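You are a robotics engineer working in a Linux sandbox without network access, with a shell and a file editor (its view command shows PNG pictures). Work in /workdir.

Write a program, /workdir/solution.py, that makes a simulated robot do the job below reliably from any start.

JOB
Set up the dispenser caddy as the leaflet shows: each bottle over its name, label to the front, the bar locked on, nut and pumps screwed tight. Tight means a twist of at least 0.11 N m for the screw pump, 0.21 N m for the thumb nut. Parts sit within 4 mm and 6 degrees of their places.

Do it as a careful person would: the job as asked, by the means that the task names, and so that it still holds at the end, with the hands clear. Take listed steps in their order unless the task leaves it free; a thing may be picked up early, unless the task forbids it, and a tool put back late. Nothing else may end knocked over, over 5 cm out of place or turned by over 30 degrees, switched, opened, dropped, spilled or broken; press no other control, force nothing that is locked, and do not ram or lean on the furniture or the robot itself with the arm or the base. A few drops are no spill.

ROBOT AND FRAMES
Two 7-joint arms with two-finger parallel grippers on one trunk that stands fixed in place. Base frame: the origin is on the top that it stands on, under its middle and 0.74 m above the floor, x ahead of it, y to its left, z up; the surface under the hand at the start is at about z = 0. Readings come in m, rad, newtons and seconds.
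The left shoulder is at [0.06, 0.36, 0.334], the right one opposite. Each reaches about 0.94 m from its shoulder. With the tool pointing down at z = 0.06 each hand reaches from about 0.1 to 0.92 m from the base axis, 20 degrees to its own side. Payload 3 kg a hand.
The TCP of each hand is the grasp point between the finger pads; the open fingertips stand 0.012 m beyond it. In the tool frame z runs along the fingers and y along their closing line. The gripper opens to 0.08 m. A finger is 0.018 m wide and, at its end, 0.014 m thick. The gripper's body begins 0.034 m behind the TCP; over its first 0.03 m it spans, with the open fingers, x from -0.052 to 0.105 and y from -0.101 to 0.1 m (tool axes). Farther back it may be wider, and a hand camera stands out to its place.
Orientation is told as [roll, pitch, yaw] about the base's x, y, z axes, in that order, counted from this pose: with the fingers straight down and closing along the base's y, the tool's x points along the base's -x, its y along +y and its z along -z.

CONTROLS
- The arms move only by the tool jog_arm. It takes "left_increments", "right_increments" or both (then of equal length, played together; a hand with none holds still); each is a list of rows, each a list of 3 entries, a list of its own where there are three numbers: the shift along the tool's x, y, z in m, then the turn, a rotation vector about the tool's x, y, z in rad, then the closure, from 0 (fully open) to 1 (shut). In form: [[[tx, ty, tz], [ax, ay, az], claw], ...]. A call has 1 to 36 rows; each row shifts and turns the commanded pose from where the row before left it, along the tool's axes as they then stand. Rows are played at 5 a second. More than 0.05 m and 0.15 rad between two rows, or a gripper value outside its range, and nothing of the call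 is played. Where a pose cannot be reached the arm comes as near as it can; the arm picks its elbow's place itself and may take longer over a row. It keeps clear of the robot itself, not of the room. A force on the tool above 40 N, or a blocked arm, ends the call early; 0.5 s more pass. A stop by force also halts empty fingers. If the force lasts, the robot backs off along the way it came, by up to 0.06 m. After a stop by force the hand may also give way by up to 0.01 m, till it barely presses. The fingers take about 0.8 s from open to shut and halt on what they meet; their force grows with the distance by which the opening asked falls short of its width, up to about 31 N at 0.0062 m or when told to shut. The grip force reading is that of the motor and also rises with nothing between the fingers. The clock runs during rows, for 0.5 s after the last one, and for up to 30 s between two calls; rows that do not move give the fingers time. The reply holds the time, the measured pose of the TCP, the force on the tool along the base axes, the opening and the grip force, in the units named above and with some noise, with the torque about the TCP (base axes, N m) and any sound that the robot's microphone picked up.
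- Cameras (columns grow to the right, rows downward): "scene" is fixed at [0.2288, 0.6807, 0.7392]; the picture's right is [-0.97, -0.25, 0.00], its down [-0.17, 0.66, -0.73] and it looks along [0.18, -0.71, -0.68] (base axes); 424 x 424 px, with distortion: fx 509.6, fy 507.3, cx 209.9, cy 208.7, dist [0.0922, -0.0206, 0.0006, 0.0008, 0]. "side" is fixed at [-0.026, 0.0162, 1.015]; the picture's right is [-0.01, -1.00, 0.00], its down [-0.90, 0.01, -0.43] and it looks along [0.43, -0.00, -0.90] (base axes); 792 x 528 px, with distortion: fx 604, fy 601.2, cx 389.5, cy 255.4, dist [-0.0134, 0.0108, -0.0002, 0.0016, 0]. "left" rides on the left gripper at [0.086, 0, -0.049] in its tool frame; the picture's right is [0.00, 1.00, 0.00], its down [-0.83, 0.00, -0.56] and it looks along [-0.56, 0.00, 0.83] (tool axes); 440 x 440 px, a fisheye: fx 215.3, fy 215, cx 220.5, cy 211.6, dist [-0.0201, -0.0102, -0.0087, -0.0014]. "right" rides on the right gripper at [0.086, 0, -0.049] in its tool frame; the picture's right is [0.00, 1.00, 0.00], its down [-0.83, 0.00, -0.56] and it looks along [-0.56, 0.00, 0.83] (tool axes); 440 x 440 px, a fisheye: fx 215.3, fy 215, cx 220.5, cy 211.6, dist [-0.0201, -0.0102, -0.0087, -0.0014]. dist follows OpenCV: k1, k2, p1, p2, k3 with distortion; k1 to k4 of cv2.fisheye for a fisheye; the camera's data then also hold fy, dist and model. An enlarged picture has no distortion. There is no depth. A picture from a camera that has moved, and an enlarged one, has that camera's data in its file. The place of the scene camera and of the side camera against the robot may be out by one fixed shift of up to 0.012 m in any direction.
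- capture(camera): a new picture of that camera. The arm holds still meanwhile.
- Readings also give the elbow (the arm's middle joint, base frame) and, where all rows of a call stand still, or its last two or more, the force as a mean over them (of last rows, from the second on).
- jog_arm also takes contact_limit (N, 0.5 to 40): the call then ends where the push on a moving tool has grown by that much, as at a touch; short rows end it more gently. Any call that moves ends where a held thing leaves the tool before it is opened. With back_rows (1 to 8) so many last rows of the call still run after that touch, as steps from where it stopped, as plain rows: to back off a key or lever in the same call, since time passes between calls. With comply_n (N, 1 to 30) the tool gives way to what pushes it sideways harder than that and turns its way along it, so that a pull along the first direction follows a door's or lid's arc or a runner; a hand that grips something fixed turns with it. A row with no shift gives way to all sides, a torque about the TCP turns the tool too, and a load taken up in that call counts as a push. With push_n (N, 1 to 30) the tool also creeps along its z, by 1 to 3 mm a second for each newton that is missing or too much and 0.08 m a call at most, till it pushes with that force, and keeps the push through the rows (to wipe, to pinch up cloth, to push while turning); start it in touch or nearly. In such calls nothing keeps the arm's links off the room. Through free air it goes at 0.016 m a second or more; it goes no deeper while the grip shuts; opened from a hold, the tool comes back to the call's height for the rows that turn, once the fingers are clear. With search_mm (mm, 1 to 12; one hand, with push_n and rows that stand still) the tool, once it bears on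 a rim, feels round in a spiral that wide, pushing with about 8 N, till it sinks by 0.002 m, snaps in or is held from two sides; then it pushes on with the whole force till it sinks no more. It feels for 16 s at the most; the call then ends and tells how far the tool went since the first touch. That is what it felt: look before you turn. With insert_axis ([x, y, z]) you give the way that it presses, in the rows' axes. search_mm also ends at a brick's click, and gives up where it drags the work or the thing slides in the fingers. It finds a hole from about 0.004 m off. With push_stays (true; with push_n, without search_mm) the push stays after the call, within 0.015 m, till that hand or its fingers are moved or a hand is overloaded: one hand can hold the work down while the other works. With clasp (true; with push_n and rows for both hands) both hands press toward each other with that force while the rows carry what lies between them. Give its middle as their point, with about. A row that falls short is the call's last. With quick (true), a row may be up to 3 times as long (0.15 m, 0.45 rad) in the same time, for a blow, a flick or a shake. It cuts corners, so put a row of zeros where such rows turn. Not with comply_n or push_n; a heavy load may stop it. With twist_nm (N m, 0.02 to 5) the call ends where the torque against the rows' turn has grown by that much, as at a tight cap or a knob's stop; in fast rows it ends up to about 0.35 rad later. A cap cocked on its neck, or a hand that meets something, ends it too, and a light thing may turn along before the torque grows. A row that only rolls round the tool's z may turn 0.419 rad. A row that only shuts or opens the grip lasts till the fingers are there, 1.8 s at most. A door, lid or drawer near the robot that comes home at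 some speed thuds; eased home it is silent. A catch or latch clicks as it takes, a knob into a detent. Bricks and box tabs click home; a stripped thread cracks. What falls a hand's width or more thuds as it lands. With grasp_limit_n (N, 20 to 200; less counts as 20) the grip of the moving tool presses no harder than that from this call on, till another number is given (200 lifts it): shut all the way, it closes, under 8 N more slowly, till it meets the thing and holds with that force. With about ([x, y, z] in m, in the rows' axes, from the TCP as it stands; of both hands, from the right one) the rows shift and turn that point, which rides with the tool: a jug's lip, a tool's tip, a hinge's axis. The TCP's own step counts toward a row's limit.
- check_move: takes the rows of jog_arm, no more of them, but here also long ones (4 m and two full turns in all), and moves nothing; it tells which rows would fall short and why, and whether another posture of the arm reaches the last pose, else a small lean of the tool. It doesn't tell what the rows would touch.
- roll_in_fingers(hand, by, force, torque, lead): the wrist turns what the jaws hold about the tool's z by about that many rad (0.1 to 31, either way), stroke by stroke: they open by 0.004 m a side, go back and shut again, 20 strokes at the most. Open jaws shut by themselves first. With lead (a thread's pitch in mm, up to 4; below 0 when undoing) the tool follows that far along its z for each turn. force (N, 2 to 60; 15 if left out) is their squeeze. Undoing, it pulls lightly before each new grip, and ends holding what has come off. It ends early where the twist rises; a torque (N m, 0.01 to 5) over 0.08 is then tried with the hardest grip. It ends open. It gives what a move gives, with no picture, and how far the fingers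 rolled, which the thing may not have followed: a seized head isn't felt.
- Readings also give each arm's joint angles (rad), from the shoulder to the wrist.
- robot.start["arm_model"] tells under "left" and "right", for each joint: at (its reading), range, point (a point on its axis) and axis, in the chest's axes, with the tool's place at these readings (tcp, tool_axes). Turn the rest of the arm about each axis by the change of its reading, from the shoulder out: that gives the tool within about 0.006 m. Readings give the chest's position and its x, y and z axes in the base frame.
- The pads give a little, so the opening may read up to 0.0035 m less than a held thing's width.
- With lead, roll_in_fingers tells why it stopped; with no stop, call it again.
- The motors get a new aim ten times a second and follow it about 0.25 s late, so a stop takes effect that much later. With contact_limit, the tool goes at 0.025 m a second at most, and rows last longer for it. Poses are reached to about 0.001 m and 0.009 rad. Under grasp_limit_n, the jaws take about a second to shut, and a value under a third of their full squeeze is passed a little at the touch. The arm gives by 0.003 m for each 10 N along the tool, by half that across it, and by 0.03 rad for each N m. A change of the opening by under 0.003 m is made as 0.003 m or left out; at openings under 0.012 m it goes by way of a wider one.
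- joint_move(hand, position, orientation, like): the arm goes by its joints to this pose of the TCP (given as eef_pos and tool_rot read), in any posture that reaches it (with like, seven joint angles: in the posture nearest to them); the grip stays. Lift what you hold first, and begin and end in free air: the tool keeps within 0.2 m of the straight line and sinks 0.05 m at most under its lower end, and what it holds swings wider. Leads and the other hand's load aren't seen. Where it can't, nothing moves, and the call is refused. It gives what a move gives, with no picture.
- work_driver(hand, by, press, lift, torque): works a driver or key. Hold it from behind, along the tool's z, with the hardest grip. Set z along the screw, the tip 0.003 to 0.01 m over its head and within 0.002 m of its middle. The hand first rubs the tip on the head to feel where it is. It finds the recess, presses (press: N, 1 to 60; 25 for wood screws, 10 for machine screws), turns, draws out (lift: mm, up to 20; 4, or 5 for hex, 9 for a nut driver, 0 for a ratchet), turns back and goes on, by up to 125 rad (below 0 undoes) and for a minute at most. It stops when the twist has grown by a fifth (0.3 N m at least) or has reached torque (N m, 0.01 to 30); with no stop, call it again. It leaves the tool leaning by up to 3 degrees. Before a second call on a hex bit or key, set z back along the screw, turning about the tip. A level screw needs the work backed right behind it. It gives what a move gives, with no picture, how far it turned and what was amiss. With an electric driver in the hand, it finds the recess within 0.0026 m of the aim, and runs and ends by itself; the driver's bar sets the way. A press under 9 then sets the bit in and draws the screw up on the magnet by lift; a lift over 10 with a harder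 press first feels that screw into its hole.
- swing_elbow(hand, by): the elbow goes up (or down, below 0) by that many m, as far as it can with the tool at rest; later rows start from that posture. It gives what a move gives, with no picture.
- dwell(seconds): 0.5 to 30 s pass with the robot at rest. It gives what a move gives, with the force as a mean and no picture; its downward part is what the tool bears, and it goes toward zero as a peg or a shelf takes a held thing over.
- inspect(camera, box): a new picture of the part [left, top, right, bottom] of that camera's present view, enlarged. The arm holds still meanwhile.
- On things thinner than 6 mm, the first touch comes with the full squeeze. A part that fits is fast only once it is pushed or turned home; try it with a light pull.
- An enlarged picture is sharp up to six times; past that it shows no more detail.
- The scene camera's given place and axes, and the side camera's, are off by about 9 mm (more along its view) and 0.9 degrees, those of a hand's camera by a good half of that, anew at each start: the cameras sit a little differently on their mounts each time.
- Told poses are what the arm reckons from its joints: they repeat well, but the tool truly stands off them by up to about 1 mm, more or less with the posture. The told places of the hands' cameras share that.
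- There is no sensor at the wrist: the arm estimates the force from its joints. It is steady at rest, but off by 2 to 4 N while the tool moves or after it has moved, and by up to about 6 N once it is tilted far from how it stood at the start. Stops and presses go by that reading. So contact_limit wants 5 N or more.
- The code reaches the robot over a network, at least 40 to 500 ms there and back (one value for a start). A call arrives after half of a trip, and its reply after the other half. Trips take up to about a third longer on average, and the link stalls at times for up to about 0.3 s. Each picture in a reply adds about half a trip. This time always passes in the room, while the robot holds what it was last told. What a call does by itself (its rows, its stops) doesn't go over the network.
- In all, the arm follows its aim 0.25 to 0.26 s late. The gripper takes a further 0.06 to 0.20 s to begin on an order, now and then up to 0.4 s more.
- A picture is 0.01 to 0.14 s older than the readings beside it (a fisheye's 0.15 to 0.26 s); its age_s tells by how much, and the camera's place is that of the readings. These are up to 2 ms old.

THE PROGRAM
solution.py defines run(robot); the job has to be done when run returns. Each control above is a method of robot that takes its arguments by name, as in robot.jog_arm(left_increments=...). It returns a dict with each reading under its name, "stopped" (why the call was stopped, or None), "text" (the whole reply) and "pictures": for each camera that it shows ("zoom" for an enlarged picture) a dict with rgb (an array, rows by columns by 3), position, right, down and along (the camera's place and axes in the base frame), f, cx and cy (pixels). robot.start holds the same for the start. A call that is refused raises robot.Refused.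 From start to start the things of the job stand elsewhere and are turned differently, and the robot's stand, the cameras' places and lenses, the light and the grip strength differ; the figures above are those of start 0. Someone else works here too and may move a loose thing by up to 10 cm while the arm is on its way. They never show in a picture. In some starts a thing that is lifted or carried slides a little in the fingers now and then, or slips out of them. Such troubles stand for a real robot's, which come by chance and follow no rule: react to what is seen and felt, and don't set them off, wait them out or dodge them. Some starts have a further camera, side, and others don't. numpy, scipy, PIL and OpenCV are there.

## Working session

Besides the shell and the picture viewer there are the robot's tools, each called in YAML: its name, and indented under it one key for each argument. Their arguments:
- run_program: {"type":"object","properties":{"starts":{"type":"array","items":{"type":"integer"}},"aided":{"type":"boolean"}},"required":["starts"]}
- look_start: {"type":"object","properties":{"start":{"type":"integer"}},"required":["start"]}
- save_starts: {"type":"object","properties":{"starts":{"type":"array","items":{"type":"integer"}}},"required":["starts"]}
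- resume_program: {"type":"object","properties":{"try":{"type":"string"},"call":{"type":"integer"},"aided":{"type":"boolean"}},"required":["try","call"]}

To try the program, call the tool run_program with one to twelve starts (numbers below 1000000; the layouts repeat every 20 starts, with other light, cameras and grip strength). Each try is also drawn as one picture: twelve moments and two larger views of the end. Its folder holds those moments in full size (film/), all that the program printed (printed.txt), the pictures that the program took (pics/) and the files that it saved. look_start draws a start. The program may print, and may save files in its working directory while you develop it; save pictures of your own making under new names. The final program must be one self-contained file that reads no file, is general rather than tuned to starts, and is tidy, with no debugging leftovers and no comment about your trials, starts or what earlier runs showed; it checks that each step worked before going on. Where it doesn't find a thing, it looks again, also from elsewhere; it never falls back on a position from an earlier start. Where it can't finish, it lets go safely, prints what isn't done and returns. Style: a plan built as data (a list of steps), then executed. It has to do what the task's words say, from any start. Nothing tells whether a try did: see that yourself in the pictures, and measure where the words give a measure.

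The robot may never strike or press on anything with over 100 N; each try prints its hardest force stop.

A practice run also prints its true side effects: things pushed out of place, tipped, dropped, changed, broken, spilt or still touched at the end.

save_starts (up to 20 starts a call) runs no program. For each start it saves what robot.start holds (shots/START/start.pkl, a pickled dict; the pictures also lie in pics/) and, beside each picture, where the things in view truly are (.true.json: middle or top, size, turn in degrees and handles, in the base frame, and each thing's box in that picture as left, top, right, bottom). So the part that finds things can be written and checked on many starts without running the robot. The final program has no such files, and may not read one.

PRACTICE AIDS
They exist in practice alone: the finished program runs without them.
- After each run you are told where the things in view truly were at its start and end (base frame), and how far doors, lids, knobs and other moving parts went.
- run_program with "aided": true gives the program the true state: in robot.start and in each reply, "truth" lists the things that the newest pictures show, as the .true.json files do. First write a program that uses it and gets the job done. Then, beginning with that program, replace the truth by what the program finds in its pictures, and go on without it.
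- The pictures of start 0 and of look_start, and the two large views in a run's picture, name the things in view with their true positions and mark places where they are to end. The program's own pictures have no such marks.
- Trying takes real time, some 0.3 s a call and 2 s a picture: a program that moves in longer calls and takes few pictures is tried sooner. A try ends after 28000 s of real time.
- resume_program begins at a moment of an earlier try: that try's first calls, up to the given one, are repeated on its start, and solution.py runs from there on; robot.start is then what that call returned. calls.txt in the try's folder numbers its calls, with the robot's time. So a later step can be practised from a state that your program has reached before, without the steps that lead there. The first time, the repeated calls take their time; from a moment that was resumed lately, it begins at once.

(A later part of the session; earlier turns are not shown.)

```bash
cd /workdir && sed -n 1,420p src/g_job.py
```

```text
# ----------------------------------------------------------------- the job

SURVEY = [('left', 0.42), ('left', 0.13), ('right', -0.38), ('right', -0.12)]
NOOKS = [(0.15, 0.15), (0.15, -0.15), (0.5, -0.4), (0.5, 0.45), (0.15, 0.6), (0.2, -0.52)]
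NUDGES = np.array([radius * compass(angle) for radius, count in ((0, 1), (1, 6), (1.9, 10)) for angle in angles(count)])
SLIDES = [(0.001, 0.008, 0.04), (0.003, 0.08, 0.12), (0.007, 0.25, 0.12)]    # shift, pitch and roll in the fingers
ROLLS = np.linspace(-0.3, 0.3, 17)      # how far a pump may roll as the fingers shut
LAGS = np.arange(-0.15, 1.1, 0.15)      # how far a pump may stay behind the fingers that turn it
NUT_TORQUE, NUT_TORQUE_LIMIT = 0.37, 0.6
NUT_TURN, COLLAR_TURN = 37.6, 12.6      # from being set on until they meet their seats


class Job:
    def __init__(self, robot):
        self.rig = Rig(robot)
        self.arms, self.busy = list(self.rig.arms.values()), None
        self.leaflet, self.rest = Item(leaflet_shape(), name='leaflet', twins=[spin(HALF * Z)]), Thing(rest_shape())
        self.caddy = Item(caddy_shape(), name='caddy', twins=[spin(HALF * Z)])
        self.stand = Item(stand_shape(), name='pump stand')
        self.bottles = {name: make_bottle(name, colour) for name, colour in zip(POCKETS, ('brown', 'green', 'white'))}
        self.bar, self.nut, self.pumps = make_bar(), make_nut(), [make_pump() for _ in POCKETS]
        self.items = [self.leaflet, self.caddy, self.stand, *self.bottles.values(), self.bar, *self.pumps, self.nut]
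        self.scene = Scene(robot_body() + self.items + [self.rest])
        for name, x in POCKETS.items():
            self.bottles[name].goals = [Place(frame((x, 0, POCKET_FLOOR)), self.caddy, (0.13, 0.026))]
        self.bar.goals = [Place(frame((BAR_MIDDLE, 0, POST_TOP)), self.caddy, (0.05, 0.032), aside=0.06)]
        self.nut.goals = [Place(standing((POST, 0, NUT_LOOSE), yaw), self.caddy, (0.04, 0.016), 0.0025,
                                thread=NUT_LOOSE - BAR_TOP) for yaw in angles(12)]
        self.necks = {name: Place(standing((x, 0, COLLAR_LOOSE), 0.04), self.caddy, (TUBE + 0.03, 0.018), 0.0025,
                                  thread=COLLAR_LOOSE - COLLAR_TIGHT) for name, x in POCKETS.items()}
        self.holes = [Place(standing((x, 0, STAND_TOP), yaw), self.stand, (TUBE + 0.025, TUBE + 0.008), 0.04, 0.003)
                      for x in STAND_HOLES for yaw in angles(12)]
        self.fitted = {}    # the parts that are in their places for good, with their poses on the caddy

    def fit_in(self, part, offset):
        """From now on a part is one with the caddy."""
        self.caddy.shape, self.fitted[part] = self.caddy.shape.joined(part.shape, offset), offset
        for group in (self.items, self.scene.members, self.pumps):
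            if part in group:
                group.remove(part)

    # moving about

    def travel(self, arm, goal):
        """Move a hand: directly, or else by way of its parking place."""
        room = Room(self.scene.without(arm.held))
        for stops in ([goal], [PARKING[arm.side], goal]):
            routes = [arm.route(a, b, room, arm.opening, arm.load) for a, b in zip([arm.pose] + stops, stops)]
            if all(routes):
                for route in routes:
                    arm.travel(route)
                return
        raise Trouble(f'there is no clear way for the {arm.side} arm')

    def park(self, arm):
        if separation(arm.pose, PARKING[arm.side])[0] > 0.02:
            self.travel(arm, PARKING[arm.side])

    def use(self, arm):
        """Clear the way for one arm."""
        self.busy = arm
        self.park(arm.other)

    # looking

    def seats(self, item):
        """The poses that a part has in the places made for it, with their play."""
        if item in self.pumps and self.stand.pose is not None:
            yield [hole.pose for hole in self.holes], RESTING
        if self.caddy.pose is None:
            return
        if item in self.pumps:
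            yield [neck.pose @ standing(-0.002 * Z, yaw) for neck in self.necks.values() for yaw in angles(8)], THREADED
        elif item is self.nut:
            yield [self.caddy.pose @ frame((POST, 0, z)) for z in (NUT_LOOSE, BAR_TOP)], THREADED
        elif item.goals:
            yield [item.goals[0].pose], SEATED

    def on_rest(self, item):
        return item is self.bar and abs(item.pose[2, 3] - REST_TOP) < 0.004 and tilt_of(item.pose) < 0.05

    def find(self, item, views, former):
        hints, known = list(self.seats(item)), [] if former is None else [former]
        if known:
            near = [([pose for pose in poses if separation(pose, former)[0] < 0.012], play) for poses, play in hints]
            hints = near + [(known, RESTING)] + hints
        fit = locate(item, hints, views, self.scene.without(item))
        if fit.fair or fit.good:
            item.pose = min((fit.pose @ turn for turn in item.same),
                            key=lambda pose: 9 * tilt_of(pose) + sum(separation(pose, old)[1] for old in known))
            if self.on_rest(item):
                self.rest.pose = item.pose @ frame((0.005, 0, -REST_TOP))

    def confirm(self, item, views, slack):
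        """Whether views bear out an item's pose, or at least don't speak against it; it follows them beyond a slack."""
        evidence = evidence_on(item, views, self.scene)
        fit = evidence.follow(item.pose, [0.3 * RESTING, RESTING])
        if fit.present and item.drift(fit.pose) > slack:
            item.pose = fit.pose
        return fit.present or fit.area < 0.002 and evidence.rate(item.pose).support > -0.1

    def take_stock(self, views, items, slack, anew=None):
        """Check some items against views, and look anew for those that are not where they were."""
        doubtful = {item: item.pose for item in items
                    if item is anew or item.pose is None or not self.confirm(item, views, slack)}
        for item in doubtful:
            item.pose = None
        for item, former in doubtful.items():
            self.find(item, views, former)

    def overview(self):
        views = []
        for side, y in SURVEY:
            arm = self.rig.arms[side]
            self.use(arm)
            self.travel(arm, frame((0.4, y, 0.36), rotation(0.5 * Y) @ DOWN))
            arm.open()
            views.append(arm.look())
        return views

    def look_round(self, item, views, arms):
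        """A close view of an item from a side that the views so far leave out."""
        points, outward = marks_on(item)
        others, room = self.scene.without(item).things, Room(self.scene)

        def sight(eye):
            clear = unhidden(np.array(eye), points, others)
            return clear, clear & (np.sum(unit(eye - points) * outward, 1) > 0.37)

        @lru_cache(None)
        def worth(eye):
            clear, facing = sight(eye)
            repeats = sum(np.linalg.norm(eye - view.eye) < 0.1 for view in views)
            return 2 * clear.mean() + 8 * (facing & fresh).mean() - repeats

        fresh = ~np.any([sight(view.eye)[1] for view in views] + [np.zeros(len(points), bool)], 0)
        options = [(cost + arm.strain(pose) + (2 if views else 0.4) * (arm is not self.busy) - worth(eye), arm, pose)
                   for cost, eye, pose in viewpoints(item.middle) for arm in arms if not arm.held]
        for _, arm, pose in by_cost(options):
            if pose[2, 3] > 0.16 and room.clearance(arm, [pose], FULL_OPENING) > 0.025:
                self.use(arm)
                route = arm.route(arm.pose, pose, room, FULL_OPENING)
                if route and arm.reaches(pose):
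                    arm.travel(route)
                    arm.open()
                    return arm.look(item.corners)
        raise Trouble(f'there is no way to look at the {item.name}')

    def views_of(self, item, count, arms):
        views = []
        for _ in range(count):
            views.append(self.look_round(item, views, arms))
        return views

    def search(self, item):
        """Look for a missing item behind other things and in the corners of the table."""
        hides = [thing.middle for thing in (self.caddy, self.stand) if thing.pose is not None]
        for spot in hides + [np.r_[nook, 0.03] for nook in NOOKS]:
            nook = Item(Shape([box(0.1, 0.1, 0.03)]), frame(spot), 'table')
            self.find(item, self.views_of(nook, 2, self.arms), None)
            if item.pose is not None:
                return
        raise Trouble(f'the {item.name} is nowhere to be seen')

    def examine(self, item):
        """Place an item and its neighbours from close by, and find the label of a bottle."""
        if item.pose is None:
            self.search(item)
        views = []
        for _ in range(6):
            views.append(self.look_round(item, views, self.arms))
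            if len(views) > 1:
                centre = item.middle
                near = [other for other in self.items if other.pose is None
                        or other.shape.distance(apply(inverse(other.pose), [centre])) < 0.1]
                self.take_stock(views, near, 0.001, item)
                if item.pose is None or self.caddy.pose is None:
                    raise Trouble(f'the {item.name} or the caddy is not where it was')
                if np.linalg.norm(item.middle - centre) > 0.025:
                    views = []
                elif item.sides != 4 or read_label(item, views, self.scene.without(item)) or len(views) > 3:
                    return
        raise Trouble(f'the {item.name} cannot be made out')

    def refit(self, item, view, plays, slack=0.0, leeway=0.012):
        """Bring an item's pose up to date with one more view."""
        fit = evidence_on(item, [view], self.scene).follow(item.pose, plays)
        if not fit.present or np.linalg.norm(fit.pose[:3, 3] - item.pose[:3, 3]) > leeway:
            raise Trouble(f'the {item.name} is not where it was')
        if item.drift(fit.pose) > slack:
            item.pose = fit.pose

    def watch(self, part, view):
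        """Bring the caddy and a screw part on it up to date with one more view; returns the part's pose on it."""
        offset = inverse(self.caddy.pose) @ part.pose
        self.refit(self.caddy, view, [0.3 * RESTING, RESTING], leeway=0.04)
        part.pose = self.caddy.pose @ standing(np.r_[part.goals[0].offset[:2, 3], offset[2, 3]], heading(offset[:3, 0]))
        evidence, play = evidence_on(part, [view], self.scene), THREADED * (1, 1, 0.6, 1, 1, 0.4)
        if part in self.pumps:
            lag = max(LAGS, key=lambda lag: evidence.sharpen(part.pose @ spin(lag * Z), play).outline - 0.02 * abs(lag))
            part.pose = part.pose @ spin(lag * Z)
        self.refit(part, view, [play, THREADED * (1.5, 1.5, 1, 1, 1, 0.4)])
        part.pose = part.goals[0].threaded(part.pose)
        return inverse(self.caddy.pose) @ part.pose

    # taking and putting

    def places_for(self, part):
        """A part's goals; then where it can be put down to be gripped afresh: first upright, then lying."""
        yield part.goals
        room = Room(self.scene.without(part))
        spots = [standing(spot, yaw) for spot in free_spots(room) for yaw in angles(8)]
        upright = [Place(spot) for spot in spots]
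        if part in self.pumps:
            upright = [hole for hole in self.holes if self.stand.pose is not None
                       and room.gap(Thing(part.shape, shifted(hole.pose, 0.005 * Z))) > -0.001]
        elif part is self.bar and self.rest.pose is not None:
            upright += [Place(self.rest.pose @ standing(REST_TOP * Z, yaw)) for yaw in angles(2)]
        yield rated_places(part, upright, final_holds(part, self.arms, room, (-1, 0.6)), room)
        rolled = [rest @ spin(roll * Z) for rest in part.rests if rest[2, 2] < 0.5
                  for roll in angles(part.sides if rest[2, 2] > -0.9 else 1)]
        lifts = [-lowest(part.shape, pose) for pose in rolled]
        flat = [Place(spot @ shifted(pose, lift * Z), slack=0.012, aimed=False, cost=400 * lift)
                for pose, lift in zip(rolled, lifts) for spot in spots]
        slanted = [backed(frame(part.spot, rotation(side * Z) @ rotation(lean * Y) @ DOWN), 0.005)
                   for side in angles(part.sides) for lean in angles(4) + TURN / 8]
        onward = [(2.5 if grasp[2, 2] < 0 else 10, arm, grasp) for arm in self.arms for grasp in slanted
                  if grasp[2, 2] > 0 or part in self.pumps or lowest(hand_shape(40), grasp) > 0.002]
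        yield rated_places(part, flat, final_holds(part, self.arms, room, (0.6, 1.1)) + onward, room)

    def plan_pick(self, part, fineness):
        """Arm, grasp, way out and place for moving a part, best to a goal or to where it can go on from; or None."""
        scene, arms = self.scene.without(part), {arm: 0.2 * (arm is not self.busy) for arm in self.arms}
        picks, better, doubtful = Picks(part, scene, arms, fineness), [], []

        def promising():
            for places in self.places_for(part):
                dead_ends = []
                for *plan, place in picks.towards(places):
                    if place in dead_ends:
                        continue
                    if not better or any(Picks(replace(part, pose=place.pose), scene, arms).towards(better)):
                        yield *plan, place
                        continue
                    doubtful.append((*plan, place))
                    dead_ends.append(place)
                    if len(dead_ends) > 7:
                        break
                better.extend(places)
            yield from doubtful

        for arm, grasp, way, place in promising():
            self.use(arm)
            if arm.reaches(part.pose @ grasp, shifted(part.pose @ grasp, way[-1]), place.pose @ grasp):
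                return arm, grasp, way, place
        return None

    def draw_out(self, part):
        """Slide a part that lies where it cannot be taken into the open; not far if the bar's rest goes along."""
        moved, reach = ([part, self.rest], 0.04) if self.on_rest(part) else ([part], 0.28)
        room = Room(self.scene.without(*moved))
        touches = [(arm.strain(hand) + 20 * np.hypot(*(hand[:3, 3] - part.middle)[:2]) + part.tried(arm, hand),
                    arm, hand) for hand in touches_on(part) for arm in self.arms]
        touches = [(arm, hand) for _, arm, hand in by_cost(touches) if hand_fits(arm, hand, 0, room) > SNUG]
        for shift, (arm, hand) in itertools.product(ways_along(part, self.arms, room, reach)[:8], touches[:30]):
            end = shifted(hand, shift)
            if (room.clearance(arm, between(hand, end, 0.015, 1) + [backed(end)], 0) > SNUG
                    and arm.route(PARKING[arm.side], backed(hand), Room(self.scene), 0)):
                self.use(arm)
                if arm.reaches(hand, end, backed(end)):
                    part.tries.append((arm, hand))
                    arm.grip(0, LIGHTEST)
                    self.travel(arm, backed(hand))
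                    arm.draw(hand, shift)
                    part.pose = shifted(part.pose, shift)
                    return
        raise Trouble(f'there is no way to take the {part.name} and put it down')

    def approach(self, arm, part, grasp):
        """Go to where the hand stands ready to take a part; returns its view from there."""
        arm.grip(part.opening(grasp))
        self.travel(arm, backed(part.pose @ grasp))
        return arm.look(part.corners)

    def take_aim(self, arm, place, anchor_in_view, slack=0.0):
        """See how the held part sits in the fingers and where its place is."""
        part, plays = arm.held, []
        view = arm.look(np.vstack([part.corners, apply(place.pose, part.spot)]))
        for shift, pitch, roll in SLIDES:
            plays.append(freedom((shift, min(shift, 0.0015), shift), (0.007, pitch, 0.007), arm.pose[:3, :3]))
            if part.grip(arm.grasp).round:
                plays[-1][3:, 5] = roll * part.pose[:3, 2]
        self.refit(part, view, plays, slack, 0.04)
        if part in self.pumps and place in part.goals:
            part.pose = swivelled(part, view.detail, self.scene.without(part), ROLLS)
        arm.grasp = inverse(part.pose) @ arm.pose
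        if place.anchor and anchor_in_view:
            self.refit(place.anchor, view, [0.3 * RESTING, RESTING], slack)

    def set_down(self, arm, place):
        """Lower the held part from the entrance of a place until it sits there; returns whether it does."""
        part, room = arm.held, Room(self.scene.without(arm.held))

        def hand(offset):
            return shifted(place.pose, offset) @ arm.grasp

        for stage, height in enumerate(place.stops[1:] + place.stops[-1:] if place.aimed else ()):
            self.take_aim(arm, place, stage == 0 or not place.aside)
            if hand_fits(arm, hand(0 * Z), part.opening(arm.grasp), room) < SNUG / 2:
                return False
            level = hand((part.pose[2, 3] - place.pose[2, 3]) * Z)
            arm.go([level, level, hand(height * Z)], SLOW, contact_limit=10)
        for nudge in place.mesh * NUDGES[:None if place.anchor else 1]:
            above = hand(nudge + place.stops[-1] * Z)
            arm.go([above], SLOW)
            arm.trim(above)
            arm.move([hand(nudge - 0.003 * Z)], GENTLE, contact_limit=7)
            if part.pose[2, 3] < place.pose[2, 3] + place.slack:
                return True
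            arm.go([shifted(arm.pose, (above[2, 3] - arm.pose[2, 3]) * Z)], SLOW)
            self.take_aim(arm, place, not place.aside, 0.002)
        return False

    def deliver(self, arm, *planned):
        """Put the held part down as planned, or else into the best kind of place that will have it."""
        part, failed = arm.held, []
        while len(failed) < 3:
            room = Room(self.scene.without(part))
            levels = itertools.chain([planned], self.places_for(part), [places_as_held(part, arm.grasp, room)])
            places = (place for level in levels
                      for _, place in by_cost((arm.strain(one.pose @ arm.grasp) + one.cost, one) for one in level)
                      if all(separation(place.pose, other.pose)[0] > 0.001 for other in failed))
            routes = ((place, way_to_place(arm, part, arm.grasp, arm.pose, place, room)) for place in places)
            place, route = next(((place, route) for place, route in routes
                                 if route and arm.reaches(place.pose @ arm.grasp)), (None, None))
            if not place:
                break
            arm.travel(route)
            if self.set_down(arm, place):
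                return arm.let_go()
            arm.go([shifted(arm.pose, (place.stops[0] + place.pose[2, 3] - part.pose[2, 3]) * Z)], SLOW)
            failed.append(place)
        raise Trouble(f'the {part.name} cannot be put down')

    def bring(self, choose):
        """Move a part until it is seen to sit in one of its goals; returns it."""
        for _ in range(7):
            part = choose()
            self.examine(part)
            if part is not choose():
                continue
            if any(goal.holds(part) for goal in part.goals):
                return part
            plan = self.plan_pick(part, 1) or self.plan_pick(part, 3)
            if not plan:
                self.draw_out(part)
                continue
            arm, grasp, way_out, place = plan
            part.tries.append((arm, part.pose @ grasp))
            self.refit(part, self.approach(arm, part, grasp), [0.3 * RESTING, RESTING])
            arm.take(part, grasp)
            arm.go([shifted(arm.pose, offset) for offset in way_out], SLOW, contact_limit=14)
            part.goals[0].turned = 0.0
            self.deliver(arm, place)
        raise Trouble(f'the {part.name} does not stay in its place')

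    # screwing

    def plan_stroke(self, part, sides, angle):
        """Arm, grasp and sweep for turning a screw part in by up to an angle, from one of some sides with costs."""
        room = Room(self.scene.without(part))
        part.pose = part.goals[0].threaded(part.pose)
        for sweep in (angle, 0.7 * angle, 0.4 * angle):
            options = []
            for arm, (side, cost) in itertools.product(self.arms, sides.items()):
                grasp = frame(part.spot, rotation(side * Z) @ DOWN)
                poses = [part.pose @ grasp @ spin(share * sweep * Z) for share in np.linspace(0, 1, 12)]
                options.append((cost + max(map(arm.strain, poses)) + 0.5 * (arm is not self.busy), arm, grasp, poses))
            for _, arm, grasp, poses in by_cost(options):
                if room.clearance(arm, poses, part.opening(grasp)) > SNUG:
                    self.use(arm)
                    route = arm.route(arm.pose, backed(poses[0]), Room(self.scene), part.opening(grasp))
                    if route and arm.reaches(poses[0], poses[-1]):
                        return arm, grasp, sweep
        raise Trouble(f'there is no room to turn the {part.name}')

    def stroke(self, part, sides, angle, pitch, force, pace, **limits):
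        """Turn a screw part in by up to an angle; returns whether a torque limit was met, and its pose on the caddy."""
        arm, grasp, sweep = self.plan_stroke(part, sides, angle)
        self.watch(part, self.approach(arm, part, grasp))
        arm.take(part, grasp, force)
        goal, start = part.goals[0], arm.pose
        goal.turned += sweep
        stopped = arm.turn(sweep, pitch, pace, **limits)
        goal.turned += separation(start, arm.pose)[1] - sweep
        arm.let_go()
        if stopped and 'torque' not in stopped:
            raise Trouble(f'the arm was stopped at the {part.name}: {stopped}')
        return bool(stopped), self.watch(part, arm.look(part.corners))

    def pump_for(self, name):
        """The pump on a bottle, or else the handiest of those that are on none."""
        def order(pump):
            if pump.pose is None:
                return 1, 9
            on = [other for other, neck in self.necks.items() if separation(neck.pose, pump.pose)[0] < 0.015]
            if on:
                return 0 if name in on else 2, 0
            return 1, round(tilt_of(pump.pose)) + 0.01 * self.pumps.index(pump)
        pump = min(self.pumps, key=order)
        pump.goals = [self.necks[name]]
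        return pump

    # the steps

    def get_bearings(self):
        for arm in self.arms:
            arm.camera.error = frame()
            arm.go([shifted(arm.pose, max(0.43 - arm.pose[2, 3], 0) * Z)])
        for item in self.items:
```

```bash
cd /workdir && sed -n 420,580p src/g_job.py
```

```text
        for item in self.items:
            item.pose = None
        views = self.overview()
        self.scene.find_sides(views)
        self.take_stock(views, [self.leaflet, self.caddy, self.stand, *self.bottles.values()], 0)
        if self.caddy.pose is None or self.leaflet.pose is None:
            raise Trouble('the caddy or the leaflet is not in sight')
        self.scene.back = max(thing.corners[:, 0].max() for thing in (self.caddy, self.leaflet))
        for arm in self.arms[::-1]:
            close = self.views_of(self.caddy, 5, [arm])
            if calibrate(arm.camera, self.caddy, close, Scene(robot_body() + [self.leaflet])) > 0.002:
                raise Trouble(f'the views of the {arm.side} camera do not agree')
        self.scene.find_sides(views)
        self.take_stock(views, [item for item in self.items if item is not self.caddy], 0)

    def seat(self, part):
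        self.fit_in(self.bring(lambda: part), part.goals[0].offset)

    def seat_bottle(self, name):
        self.seat(self.bottles[name])

    def seat_bar(self):
        self.seat(self.bar)

    def screw_nut(self):
        """Run the nut down in long strokes; once it has resisted two short, slow ones, give it a last twist."""
        nut, sides, resisted = self.bring(lambda: self.nut), dict.fromkeys(angles(12), 0), 0
        for _ in range(32):
            ahead, before = NUT_TURN - nut.goals[0].turned, self.caddy.pose
            if ahead > 0.3 and not resisted:
                met, offset = self.stroke(nut, sides, min(ahead, HALF), NUT_PITCH, LIGHTEST, EASY, twist_nm=NUT_TORQUE)
            else:
                angle = np.clip(-ahead, 0.35, 0.7)
                met, offset = self.stroke(nut, sides, angle, NUT_PITCH, HARDEST, GENTLE, twist_nm=NUT_TORQUE)
            resisted = resisted + 1 if met or separation(before, self.caddy.pose)[1] > 0.1 else 0
            if resisted > 1 and offset[2, 3] < BAR_TOP + 0.0025:
                self.stroke(nut, sides, 0.45, NUT_PITCH, HARDEST, EASY, twist_nm=NUT_TORQUE_LIMIT)
                return self.fit_in(nut, frame((POST, 0, BAR_TOP)))
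            if resisted > 3:
                break
        raise Trouble('the nut does not come tight on the bar')

    def screw_pump(self, name):
        """Turn a pump in, stroke by stroke, until it is down and stays behind in light fingers."""
        pump, neck, lags = self.bring(lambda: self.pump_for(name)), self.necks[name], 0
        yaw = heading((inverse(self.caddy.pose) @ pump.pose)[:3, 0])
        if not neck.turned:
            neck.first_yaw = yaw
        neck.turned -= wrap(neck.turned + yaw - neck.first_yaw)
        for _ in range(14):
            angle = 0.6 if lags else np.clip(COLLAR_TURN + 0.5 - neck.turned, 0.6, HALF)
            offset = self.stroke(pump, {-QUARTER: 0, QUARTER: 0.4}, angle, COLLAR_PITCH, LIGHTEST, STEADY)[1]
            lag = wrap(neck.turned + heading(offset[:3, 0]) - neck.first_yaw)
            neck.turned, lags = neck.turned - lag, lags + 1 if lag > 0.25 else 0
            if lags + (neck.turned > COLLAR_TURN - 0.3) > 1 and offset[2, 3] < COLLAR_TIGHT + 0.0025:
                return self.fit_in(pump, standing((POCKETS[name], 0, COLLAR_TIGHT), heading(offset[:3, 0])))
        raise Trouble(f'the pump of the {name} does not come tight')

    def check_all(self):
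        """See that every part still sits in its place, and take the hands away."""
        views = self.views_of(self.caddy, 2, self.arms)
        self.take_stock(views, [self.caddy], 0)
        if self.caddy.pose is None:
            raise Trouble('the caddy is not where it was')
        for part, offset in self.fitted.items():
            part.pose = self.caddy.pose @ offset
        apart = replace(self.scene, members=[*self.scene.without(self.caddy).members, *self.fitted,
                                             Thing(caddy_shape(), self.caddy.pose)])
        for part in self.fitted:
            if evidence_on(part, views, apart).rate(part.pose).match < 0.5:
                raise Trouble(f'the {part.name} is not seen in its place')
        for arm in self.arms:
            self.park(arm)

    # after trouble

    def stand_back(self):
        """Take the hands out of what they were doing; they keep a loose part."""
        self.rig.call('dwell', seconds=1)
        for arm in self.arms:
            part = arm.held
            if part and not any(goal.holds(part) for goal in part.goals):
                arm.move([shifted(arm.pose, max(0.15 - lowest(part.shape, part.pose), 0) * Z)], SLOW, contact_limit=14)
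            elif not part and arm.closure == 1 and arm.opening > 0.003:
                arm.abandon()
            elif arm.pose[2, 3] < 0.16:
                arm.let_go()

    def recover(self):
        """See where everything is now, and put down what is held."""
        self.stand_back()
        self.pumps = self.pumps[1:] + self.pumps[:1]
        held = [arm.held for arm in self.arms]
        self.take_stock(self.overview(), [item for item in self.items if item not in held], 0.004)
        if self.caddy.pose is None:
            self.search(self.caddy)
        self.empty_hands()

    def empty_hands(self):
        for arm in self.arms:
            if arm.held:
                self.use(arm)
                self.deliver(arm)

    def leave(self):
        """End with empty hands that are clear of everything."""
        for action in (self.stand_back, self.empty_hands, *[arm.abandon for arm in self.arms if arm.held],
                       *[partial(self.park, arm) for arm in self.arms]):
            try:
                action()
            except Exception as trouble:
                print('trouble:', trouble)


@dataclass
class Step:
    """What to do, and for which bottles; among these the order is free."""
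    task: str
    action: object
    names: tuple = ((),)


EACH_BOTTLE = [(name,) for name in POCKETS]
PLAN = [
    Step('find the things on the table', Job.get_bearings),
    Step('stand the {} over its name, label to the front', Job.seat_bottle, EACH_BOTTLE),
    Step('lay the bar over the necks and the stud', Job.seat_bar),
    Step('screw the nut tight', Job.screw_nut),
    Step('screw a pump tight on the {}', Job.screw_pump, EACH_BOTTLE),
    Step('check the finished caddy', Job.check_all),
]
ATTEMPTS = 5


def carry_out(job, step):
    """Do a step, with fresh attempts after trouble; returns the tasks that are left undone."""
    waiting, troubled = list(step.names), False
    for _ in range(ATTEMPTS + 2 * len(waiting)):
        try:
            if troubled and step is not PLAN[0]:
                job.recover()
            step.action(job, *waiting[0])
            print('done:', step.task.format(*waiting.pop(0)))
            troubled = False
        except Exception as trouble:
            print('trouble:', trouble)
            waiting, troubled = waiting[1:] + waiting[:1], True
        if not waiting:
            break
    return [step.task.format(*names) for names in waiting]


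def run(robot):
    job, undone = Job(robot), []
    for step in PLAN:
        undone += [step.task.format(*names) for names in step.names] if undone else carry_out(job, step)
    job.leave()
    for task in undone:
        print('NOT DONE:', task)
```

```bash
cd /workdir && cat src/e_arm.py
```

```text
# ------------------------------------------------------------------- arms

STEADY, EASY, SLOW, GENTLE = (0.025, 0.14), (0.005, 0.095), (0.005, 0.05), (0.001, 0.02)    # length and angle of a row
FULL_OPENING = 0.08
LIGHTEST, HARDEST = 20, 200     # limits of the grip
STANDOFF = 0.07     # how far from a part the hand stands ready
ROOMY = 0.02        # the gap to be kept while the arm swings
SIDESTEPS = [0 * Z] + [0.06 * compass(angle) for angle in angles(6)]
OVERHANG = 0.08     # how far the arm may go beyond the right side of the table
PARKING = {'left': frame((0.32, 0.56, 0.52), DOWN), 'right': frame((0.36, -0.36, 0.56), DOWN)}
FLANKS = np.array([(0, -0.08, -0.06), (0, 0.08, -0.06)])    # points of a hand that keep away from the other arm's foot
LEVERS = np.array([0.4, 0.4, 0.3, 0.3, 0.1, 0.15, 0.1])     # about how far each joint moves the hand per radian


class Trouble(Exception):
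    """Something did not go as it should."""


def backed(pose, distance=STANDOFF):
    return pose @ frame(-distance * Z)


def line_of(points, count=5):
    """Points spread along the lines that join some points."""
    return np.vstack([np.linspace(a, b, count) for a, b in zip(points, points[1:])])


class Room:
    """What a moving arm has to keep clear of: things, walls and the other arm where that is parked."""

    def __init__(self, scene):
        self.scene = scene
        self.points = np.vstack([apply(thing.pose, thing.shape.skin) for thing in scene.things])
        self.squares = np.sum(self.points ** 2, 1)
        self.complete = all(thing.pose is not None for thing in scene.members if isinstance(thing, Item))

    def around(self, centre, radius):
        return self.points[self.points @ (2 * centre) - self.squares > centre @ centre - radius ** 2]

    def gap(self, thing):
        """How far a thing is from other things and the walls, up to 0.04."""
        shape = thing.shape
        local = apply(inverse(thing.pose), self.around(thing.middle, shape.radius + 0.04))
        near = local[((local < shape.low - 0.04) | (local > shape.high + 0.04)) @ np.ones(3) == 0]
        return min(shape.distance(near).min() if len(near) else 1, 0.04, self.wall_gap(thing.corners))

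    def wall_gap(self, points):
        return min(points[:, 1].min() - self.scene.right + OVERHANG, self.scene.back - points[:, 0].max())

    def arm_gap(self, arm, pose):
        wrist, elbow = arm.joints(pose)
        along = elbow - wrist
        offsets = self.around(wrist + 0.35 * along, 0.25) - wrist
        offsets -= np.clip(offsets @ along / (along @ along), 0, 0.7)[:, None] * along
        apart = np.linalg.norm(arm.skeleton(pose)[:, None] - arm.other.parked_skeleton, axis=2).min()
        nearest = min(np.linalg.norm(offsets, axis=1).min(initial=1), wrist[2], self.wall_gap(np.array([wrist, elbow])))
        flanks = apply(pose, FLANKS)
        from_foot = np.hypot(*(flanks - arm.other.shoulder).T[:2]) - np.interp(flanks[:, 2], (0.1, 0.15), (0.16, 0.185))
        return min(nearest - 0.07, 0.4 * (apart - 0.212), from_foot.min())

    def clearance(self, arm, poses, opening, load=None, hopeless=0.0):
        """The least gap on a way of the hand; a load is a thing with its pose in the tool's frame."""
        least = 0.04
        for pose in poses:
            hand = hand_at(pose, opening)
            least = min(least, self.gap(hand), self.arm_gap(arm, pose), 4 * hand.corners[:, 2].min())
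            if load:
                carried = Thing(load.shape, pose @ load.pose)
                least = min(least, self.gap(carried), carried.corners[:, 2].min())
            if least < hopeless:
                break
        return least


class Linkage:
    """The joints of an arm, from the shoulder to the wrist."""

    def __init__(self, model, chest):
        self.points, self.axes = np.add(model['point'], chest), unit(np.array(model['axis']))
        self.zero, (self.low, self.high) = np.array(model['at']), np.transpose(model['range'])
        self.sense = np.sign(self.axes[0, 2])
        tool_axes = Rotation.from_matrix(np.transpose(model['tool_axes'])).as_matrix()
        self.tool = frame(np.add(model['tcp'], chest), tool_axes)

    def forward(self, posture):
        """The tool's pose, and a point and the axis of each joint."""
        pose, points, axes = frame(), [], []
        for point, axis, turn in zip(self.points, self.axes, posture - self.zero):
            points.append(apply(pose, point))
            axes.append(pose[:3, :3] @ axis)
            pose = nudged(pose, np.r_[0, 0, 0, turn * axes[-1]], points[-1])
        return pose @ self.tool, np.array(points), np.array(axes)

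    def solve(self, pose, posture):
        """The posture near a given one that reaches a pose with the elbow up, or None."""
        upright = np.array([0, 0, 1, 0, 0.16, 0, 0])
        for _ in range(20):
            tool, points, axes = self.forward(posture)
            miss = step_between(tool, pose, tool[:3, 3]) * np.repeat((300, 60), 3)
            jacobian = np.c_[300 * np.cross(axes, tool[:3, 3] - points), 60 * axes]
            step = np.linalg.solve(jacobian @ jacobian.T + np.diag(upright + 0.05), jacobian @ miss - upright * posture)
            posture = np.clip(posture + step / max(1, 2 * np.abs(step).max()), self.low + 0.06, self.high - 0.06)
            if np.abs(step).max() < 0.01 and np.linalg.norm(miss) < 0.5:
                return posture if abs(posture[2]) < 0.5 else None
        return None


class Rig:
    """The robot with its newest readings."""

    def __init__(self, robot):
        self.robot, self.readings = robot, dict(robot.start)
        self.arms = {side: Arm(self, side) for side in SHOULDERS}

    def call(self, control, **arguments):
        try:
            reply = getattr(self.robot, control)(**arguments)
        except self.robot.Refused as refusal:
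            raise Trouble(f'{control} was refused: {refusal}') from refusal
        self.readings.update(reply)
        return reply


class Arm:
    def __init__(self, rig, side):
        self.rig, self.side, self.shoulder, self.camera = rig, side, SHOULDERS[side], Camera()
        self.closure = float(np.clip(1 - self.opening / FULL_OPENING, 0, 1))
        self.linkage = Linkage(rig.readings['arm_model'][side], rig.readings['chest position'])
        self.held = self.grasp = self.held_width = None

    def reading(self, name):
        return np.array(self.rig.readings[f'{self.side}_{name}'], float)

    @property
    def pose(self):
        return frame(self.reading('eef_pos'), Rotation.from_euler('xyz', self.reading('tool_rot')).as_matrix() @ DOWN)

    @property
    def opening(self):
        return float(self.reading('gripper_width'))

    @property
    def load(self):
        return self.held and Thing(self.held.shape, inverse(self.grasp))

    @property
    def other(self):
        return next(arm for arm in self.rig.arms.values() if arm is not self)

    @cached_property
    def parked_skeleton(self):
        return self.skeleton(PARKING[self.side])

    def twist(self, pose):
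        """How far the wrist is turned from the middle of its range."""
        axes = rotation(-heading(pose[:3, 3] - self.shoulder) * Z) @ pose[:3, :3] @ DOWN
        return wrap(self.linkage.sense * heading(rotation(turn_onto(axes[:, 2], Z)) @ axes[:, 0]) - TURN / 8)

    def posture(self, pose):
        bearing = self.linkage.sense * heading(pose[:3, 3] - self.shoulder)
        return self.linkage.solve(pose, np.array([bearing, 0, 0, 2.2, 0, 1, -self.twist(pose) - TURN / 8]))

    def joints(self, pose, elbow=None):
        """About where the wrist and the elbow are at a pose."""
        axis = pose[:3, 2]
        flange = pose[:3, 3] - 0.2104 * axis
        outward = compass(heading(flange - self.shoulder)) + 0.3 * Z if elbow is None else flange - elbow
        wrist = flange - 0.088 * unit(outward - (outward @ axis) * axis)
        span, direction = np.linalg.norm(wrist - self.shoulder), unit(wrist - self.shoulder)
        along = (span ** 2 + 0.3266 ** 2 - 0.3928 ** 2) / (2 * span)
        rise = np.sqrt(max(0.3266 ** 2 - along ** 2, 0)) * unit(Z - direction[2] * direction)
        return wrist, self.shoulder + along * direction + rise

    def skeleton(self, pose):
        wrist, elbow = self.joints(pose)
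        return line_of([self.shoulder, elbow, wrist, apply(pose, -0.2 * Z), apply(pose, -0.06 * Z)])

    def strain(self, pose):
        """How awkward a pose is for this arm; infinite where it is out of reach."""
        wrist, twist, lean = self.joints(pose)[0], abs(self.twist(pose)), HALF - tilt_of(pose)
        span, apart = (np.linalg.norm(wrist - self.shoulder * (1, sign, 1)) for sign in (1, -1))
        if twist > 2.6 or lean > 1.05 or not 0.18 < span < 0.715:
            return np.inf
        excess = (twist - 1.9) / 0.6, (0.31 - span) / 0.06, (span - 0.6) / 0.08, (0.48 - apart) / 0.12
        return sum(max(value, 0) ** 2 for value in excess) + 2 * lean ** 2 + 0.5 * span

    def body(self):
        elbow = self.reading('elbow')
        wrist = self.joints(self.pose, elbow)[0]
        return [hand_at(self.pose, self.opening), limb(self.shoulder, elbow, 0.085), limb(elbow, wrist, 0.075)]

    def perch(self, pose, height, room, opening, load):
        """A pose at a height, with room all round, that is a straight line away; or None."""
        needed = min(0.003, room.clearance(self, [pose], opening) - 0.002)
        for aside in SIDESTEPS:
            top = shifted(pose, max(height - pose[2, 3], 0) * Z + aside)
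            line = between(pose, top, 0.02, 1)[::-1]
            if (room.clearance(self, [top], opening, load) > ROOMY
                    and room.clearance(self, line, opening, load if aside.any() else None, needed) > needed
                    and all(self.posture(pose) is not None for pose in line[::3]
                            if pose is line[0] or separation(pose, self.pose)[0] > 0.04)):
                return top
        return None

    def route(self, start, goal, room, opening, load=None):
        """The lowest clear way, or None: straight to a first pose, by the joints to the last but one, straight on."""
        for height in (0, 0.08, 0.13, 0.17) * room.complete + (0.21, 0.26, 0.31, 0.37, 0.44):
            last = self.perch(goal, height, room, opening, load)
            first = last is not None and self.perch(start, height, room, opening, load)
            if not np.ndim(first):
                continue
            midway = self.linkage.forward((self.posture(first) + self.posture(last)) / 2)[0]
            outward = 0.08 * compass(heading(midway[:3, 3] - self.shoulder))
            for detour in ([], [shifted(midway, outward)], [shifted(midway, -outward)]):
                postures = [self.posture(pose) for pose in [first, *detour, last]]
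                poses = (self.linkage.forward(posture)[0] for a, b in zip(postures, postures[1:])
                         for posture in np.linspace(a, b, int(np.abs(b - a) @ LEVERS / 0.03) + 2))
                if all(map(np.ndim, postures)) and room.clearance(self, poses, opening, load, ROOMY) > ROOMY:
                    return [first, *detour, last, goal]
        return None

    def travel(self, route):
        self.go(route[:1])
        posture = self.posture(route[0])
        if np.abs(self.reading('joint angles') - posture).max() > 0.25:
            self.swing(route[0], posture)
        for stop in route[1:-1]:
            last, posture = posture, self.posture(stop)
            for halt in np.linspace(last, posture, int(np.abs(posture - last)[:6].max() / 0.7) + 2)[1:-1]:
                self.swing(self.linkage.forward(halt)[0], halt)
            self.swing(stop, posture)
        self.go(route[-1:])

    def swing(self, pose, posture):
        """Go to a pose by the joints or, where the robot will not, by rows along the same way."""
        orientation = Rotation.from_matrix(pose[:3, :3] @ DOWN).as_euler('xyz')
        try:
            stopped = self.rig.call('joint_move', hand=self.side, position=pose[:3, 3].tolist(),
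                                    orientation=orientation.tolist(), like=posture.tolist())['stopped']
        except Trouble:
            way = np.linspace(self.reading('joint angles'), posture, 8)[1:-1]
            stopped = self.move([self.linkage.forward(halt)[0] for halt in way] + [pose], STEADY)
        self.follow_load()
        if stopped:
            raise Trouble(f'the {self.side} arm was stopped: {stopped}')

    def rows(self, poses):
        steps = [inverse(a) @ b for a, b in zip([self.pose] + poses, poses)]
        rows = [[step[:3, 3].round(6).tolist(), rotation_vector(step[:3, :3]).round(6).tolist(), self.closure]
                for step in steps]
        return {f'{self.side}_increments': rows}

    def reaches(self, *poses):
        verdicts = (self.rig.call('check_move', **self.rows([pose]))['text'] for pose in poses)
        return (all(self.posture(pose) is not None for pose in poses)
                and all('every row is in reach' in text or 'another posture' in text for text in verdicts))

    def move(self, path, pace, **limits):
        """Follow a path; returns why the robot stopped on the way, or None."""
        setbacks = 0
        while path:
            poses = along_path([self.pose] + path, *pace)
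            now, path = poses[:36], poses[36:]
            stopped = self.rig.call('jog_arm', **self.rows(now), **limits)['stopped']
            self.follow_load()
            if stopped:
                return stopped
            misses = [np.dot(separation(self.pose, pose), (1, 0.15)) for pose in now]
            if misses[-1] > 0.012:
                setbacks, path = setbacks + 1, now[np.argmin(misses):] + path
                if setbacks > 3:
                    raise Trouble(f'the {self.side} arm cannot get there')
        return None

    def go(self, path, pace=STEADY, **limits):
        if len(path) == 1 and np.dot(separation(self.pose, path[0]), (1, 0.1)) < 0.002:
            return
        stopped = self.move(path, pace, **limits)
        if stopped:
            raise Trouble(f'the {self.side} arm was stopped: {stopped}')

    def trim(self, pose):
        """Take up what the last move has left over."""
        for _ in range(2):
            if np.dot(separation(self.pose, pose), (1, 0.08)) > 0.0006:
                self.go([pose, pose], SLOW)

    def follow_load(self):
        if self.held:
            item, item.pose = self.held, self.pose @ inverse(self.grasp)
            if abs(self.opening - self.held_width) > 0.006 or self.opening < 0.0007:
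                self.held = item.pose = None
                raise Trouble(f'the {item.name} has slipped')

    def grip(self, opening, force=HARDEST):
        self.closure = float(1 - opening / FULL_OPENING)
        self.rig.call('jog_arm', **self.rows([self.pose]), grasp_limit_n=force)
        self.rig.call('dwell', seconds=0.6)

    def open(self):
        if self.closure and not self.held:
            self.grip(FULL_OPENING)

    def take(self, part, grasp, force=HARDEST):
        """Go in to a part from where the hand stands ready, and shut the fingers on it."""
        hand = part.pose @ grasp
        if not self.move([backed(hand, STANDOFF - 0.005), backed(hand, 0.01), hand], SLOW, contact_limit=12):
            self.trim(hand)
        if separation(self.pose, hand)[0] > 0.003:
            raise Trouble(f'the fingers met something on their way to the {part.name}')
        self.grip(0, force)
        if abs(self.opening - part.width(grasp)) > 0.004:
            raise Trouble(f'the fingers did not close on the {part.name}')
        self.held, self.grasp, self.held_width = part, inverse(part.pose) @ self.pose, self.opening

    def turn(self, sweep, pitch, pace, **limits):
        """Turn what the fingers hold along its thread, pressing lightly; returns why the robot stopped, or None."""
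        start = self.pose @ frame(0.0008 * Z)
        helix = [start @ standing(angle * pitch / TURN * Z, angle) for angle in np.linspace(0, sweep, 3)]
        return self.move(helix, pace, **limits)

    def draw(self, hand, shift):
        """Go in from where the hand stands ready, press the fingertips on what is there and draw it along."""
        if not self.move([backed(hand, 0.008)], SLOW, contact_limit=10):
            self.move([backed(hand, -0.006)], GENTLE, contact_limit=7)
        self.move([backed(self.pose, -0.002)], GENTLE)
        self.go([shifted(self.pose, shift)], SLOW, push_n=8)
        self.go([backed(self.pose)], SLOW)

    def let_go(self):
        self.held = None
        if self.closure == 1:
            self.grip(min(self.opening + FINGER_ROOM, FULL_OPENING))
        clear = backed(self.pose)
        if self.move([clear], SLOW, contact_limit=12):
            self.pull_free()
            self.go([clear], SLOW, contact_limit=12)

    def pull_free(self):
        """Get a finger out of the ribs of a part by a light, steady pull."""
        for lift in (0.014, 0.006, 0.005, 0.005, 0.005):
            self.go([backed(self.pose, lift)], SLOW)
            self.rig.call('dwell', seconds=15)
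            if self.reading('contact_force')[2] > -7:
                return
        raise Trouble(f'a finger of the {self.side} hand is caught')

    def abandon(self):
        """Lower what is in the fingers onto whatever is under it, and let go."""
        if self.closure == 1:
            self.held = None
            self.move([shifted(self.pose, -self.pose[2, 3] * Z)], SLOW, contact_limit=7)
            self.let_go()

    def look(self, points=None):
        """A view of the hand's camera, with the part around some points enlarged."""
        self.rig.call('dwell', seconds=0.6)
        self.follow_load()
        picture = self.rig.call('capture', camera=self.side)['pictures'][self.side]
        view = View(picture, self.camera, [thing for arm in self.rig.arms.values() for thing in arm.body()])
        if points is not None:
            pixels = np.clip(view.project(points), 0, view.size)
            half = int(np.clip(np.ptp(pixels, axis=0).max() / 2 + 12, 37, 150))
            centre = np.clip((pixels.min(0) + pixels.max(0)) / 2, half, view.size - half).astype(int)
            zoom = self.rig.call('inspect', camera=self.side, box=np.r_[centre - half, centre + half].tolist())
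            view.detail = View(zoom['pictures']['zoom'], self.camera, view.screens)
        return view
```

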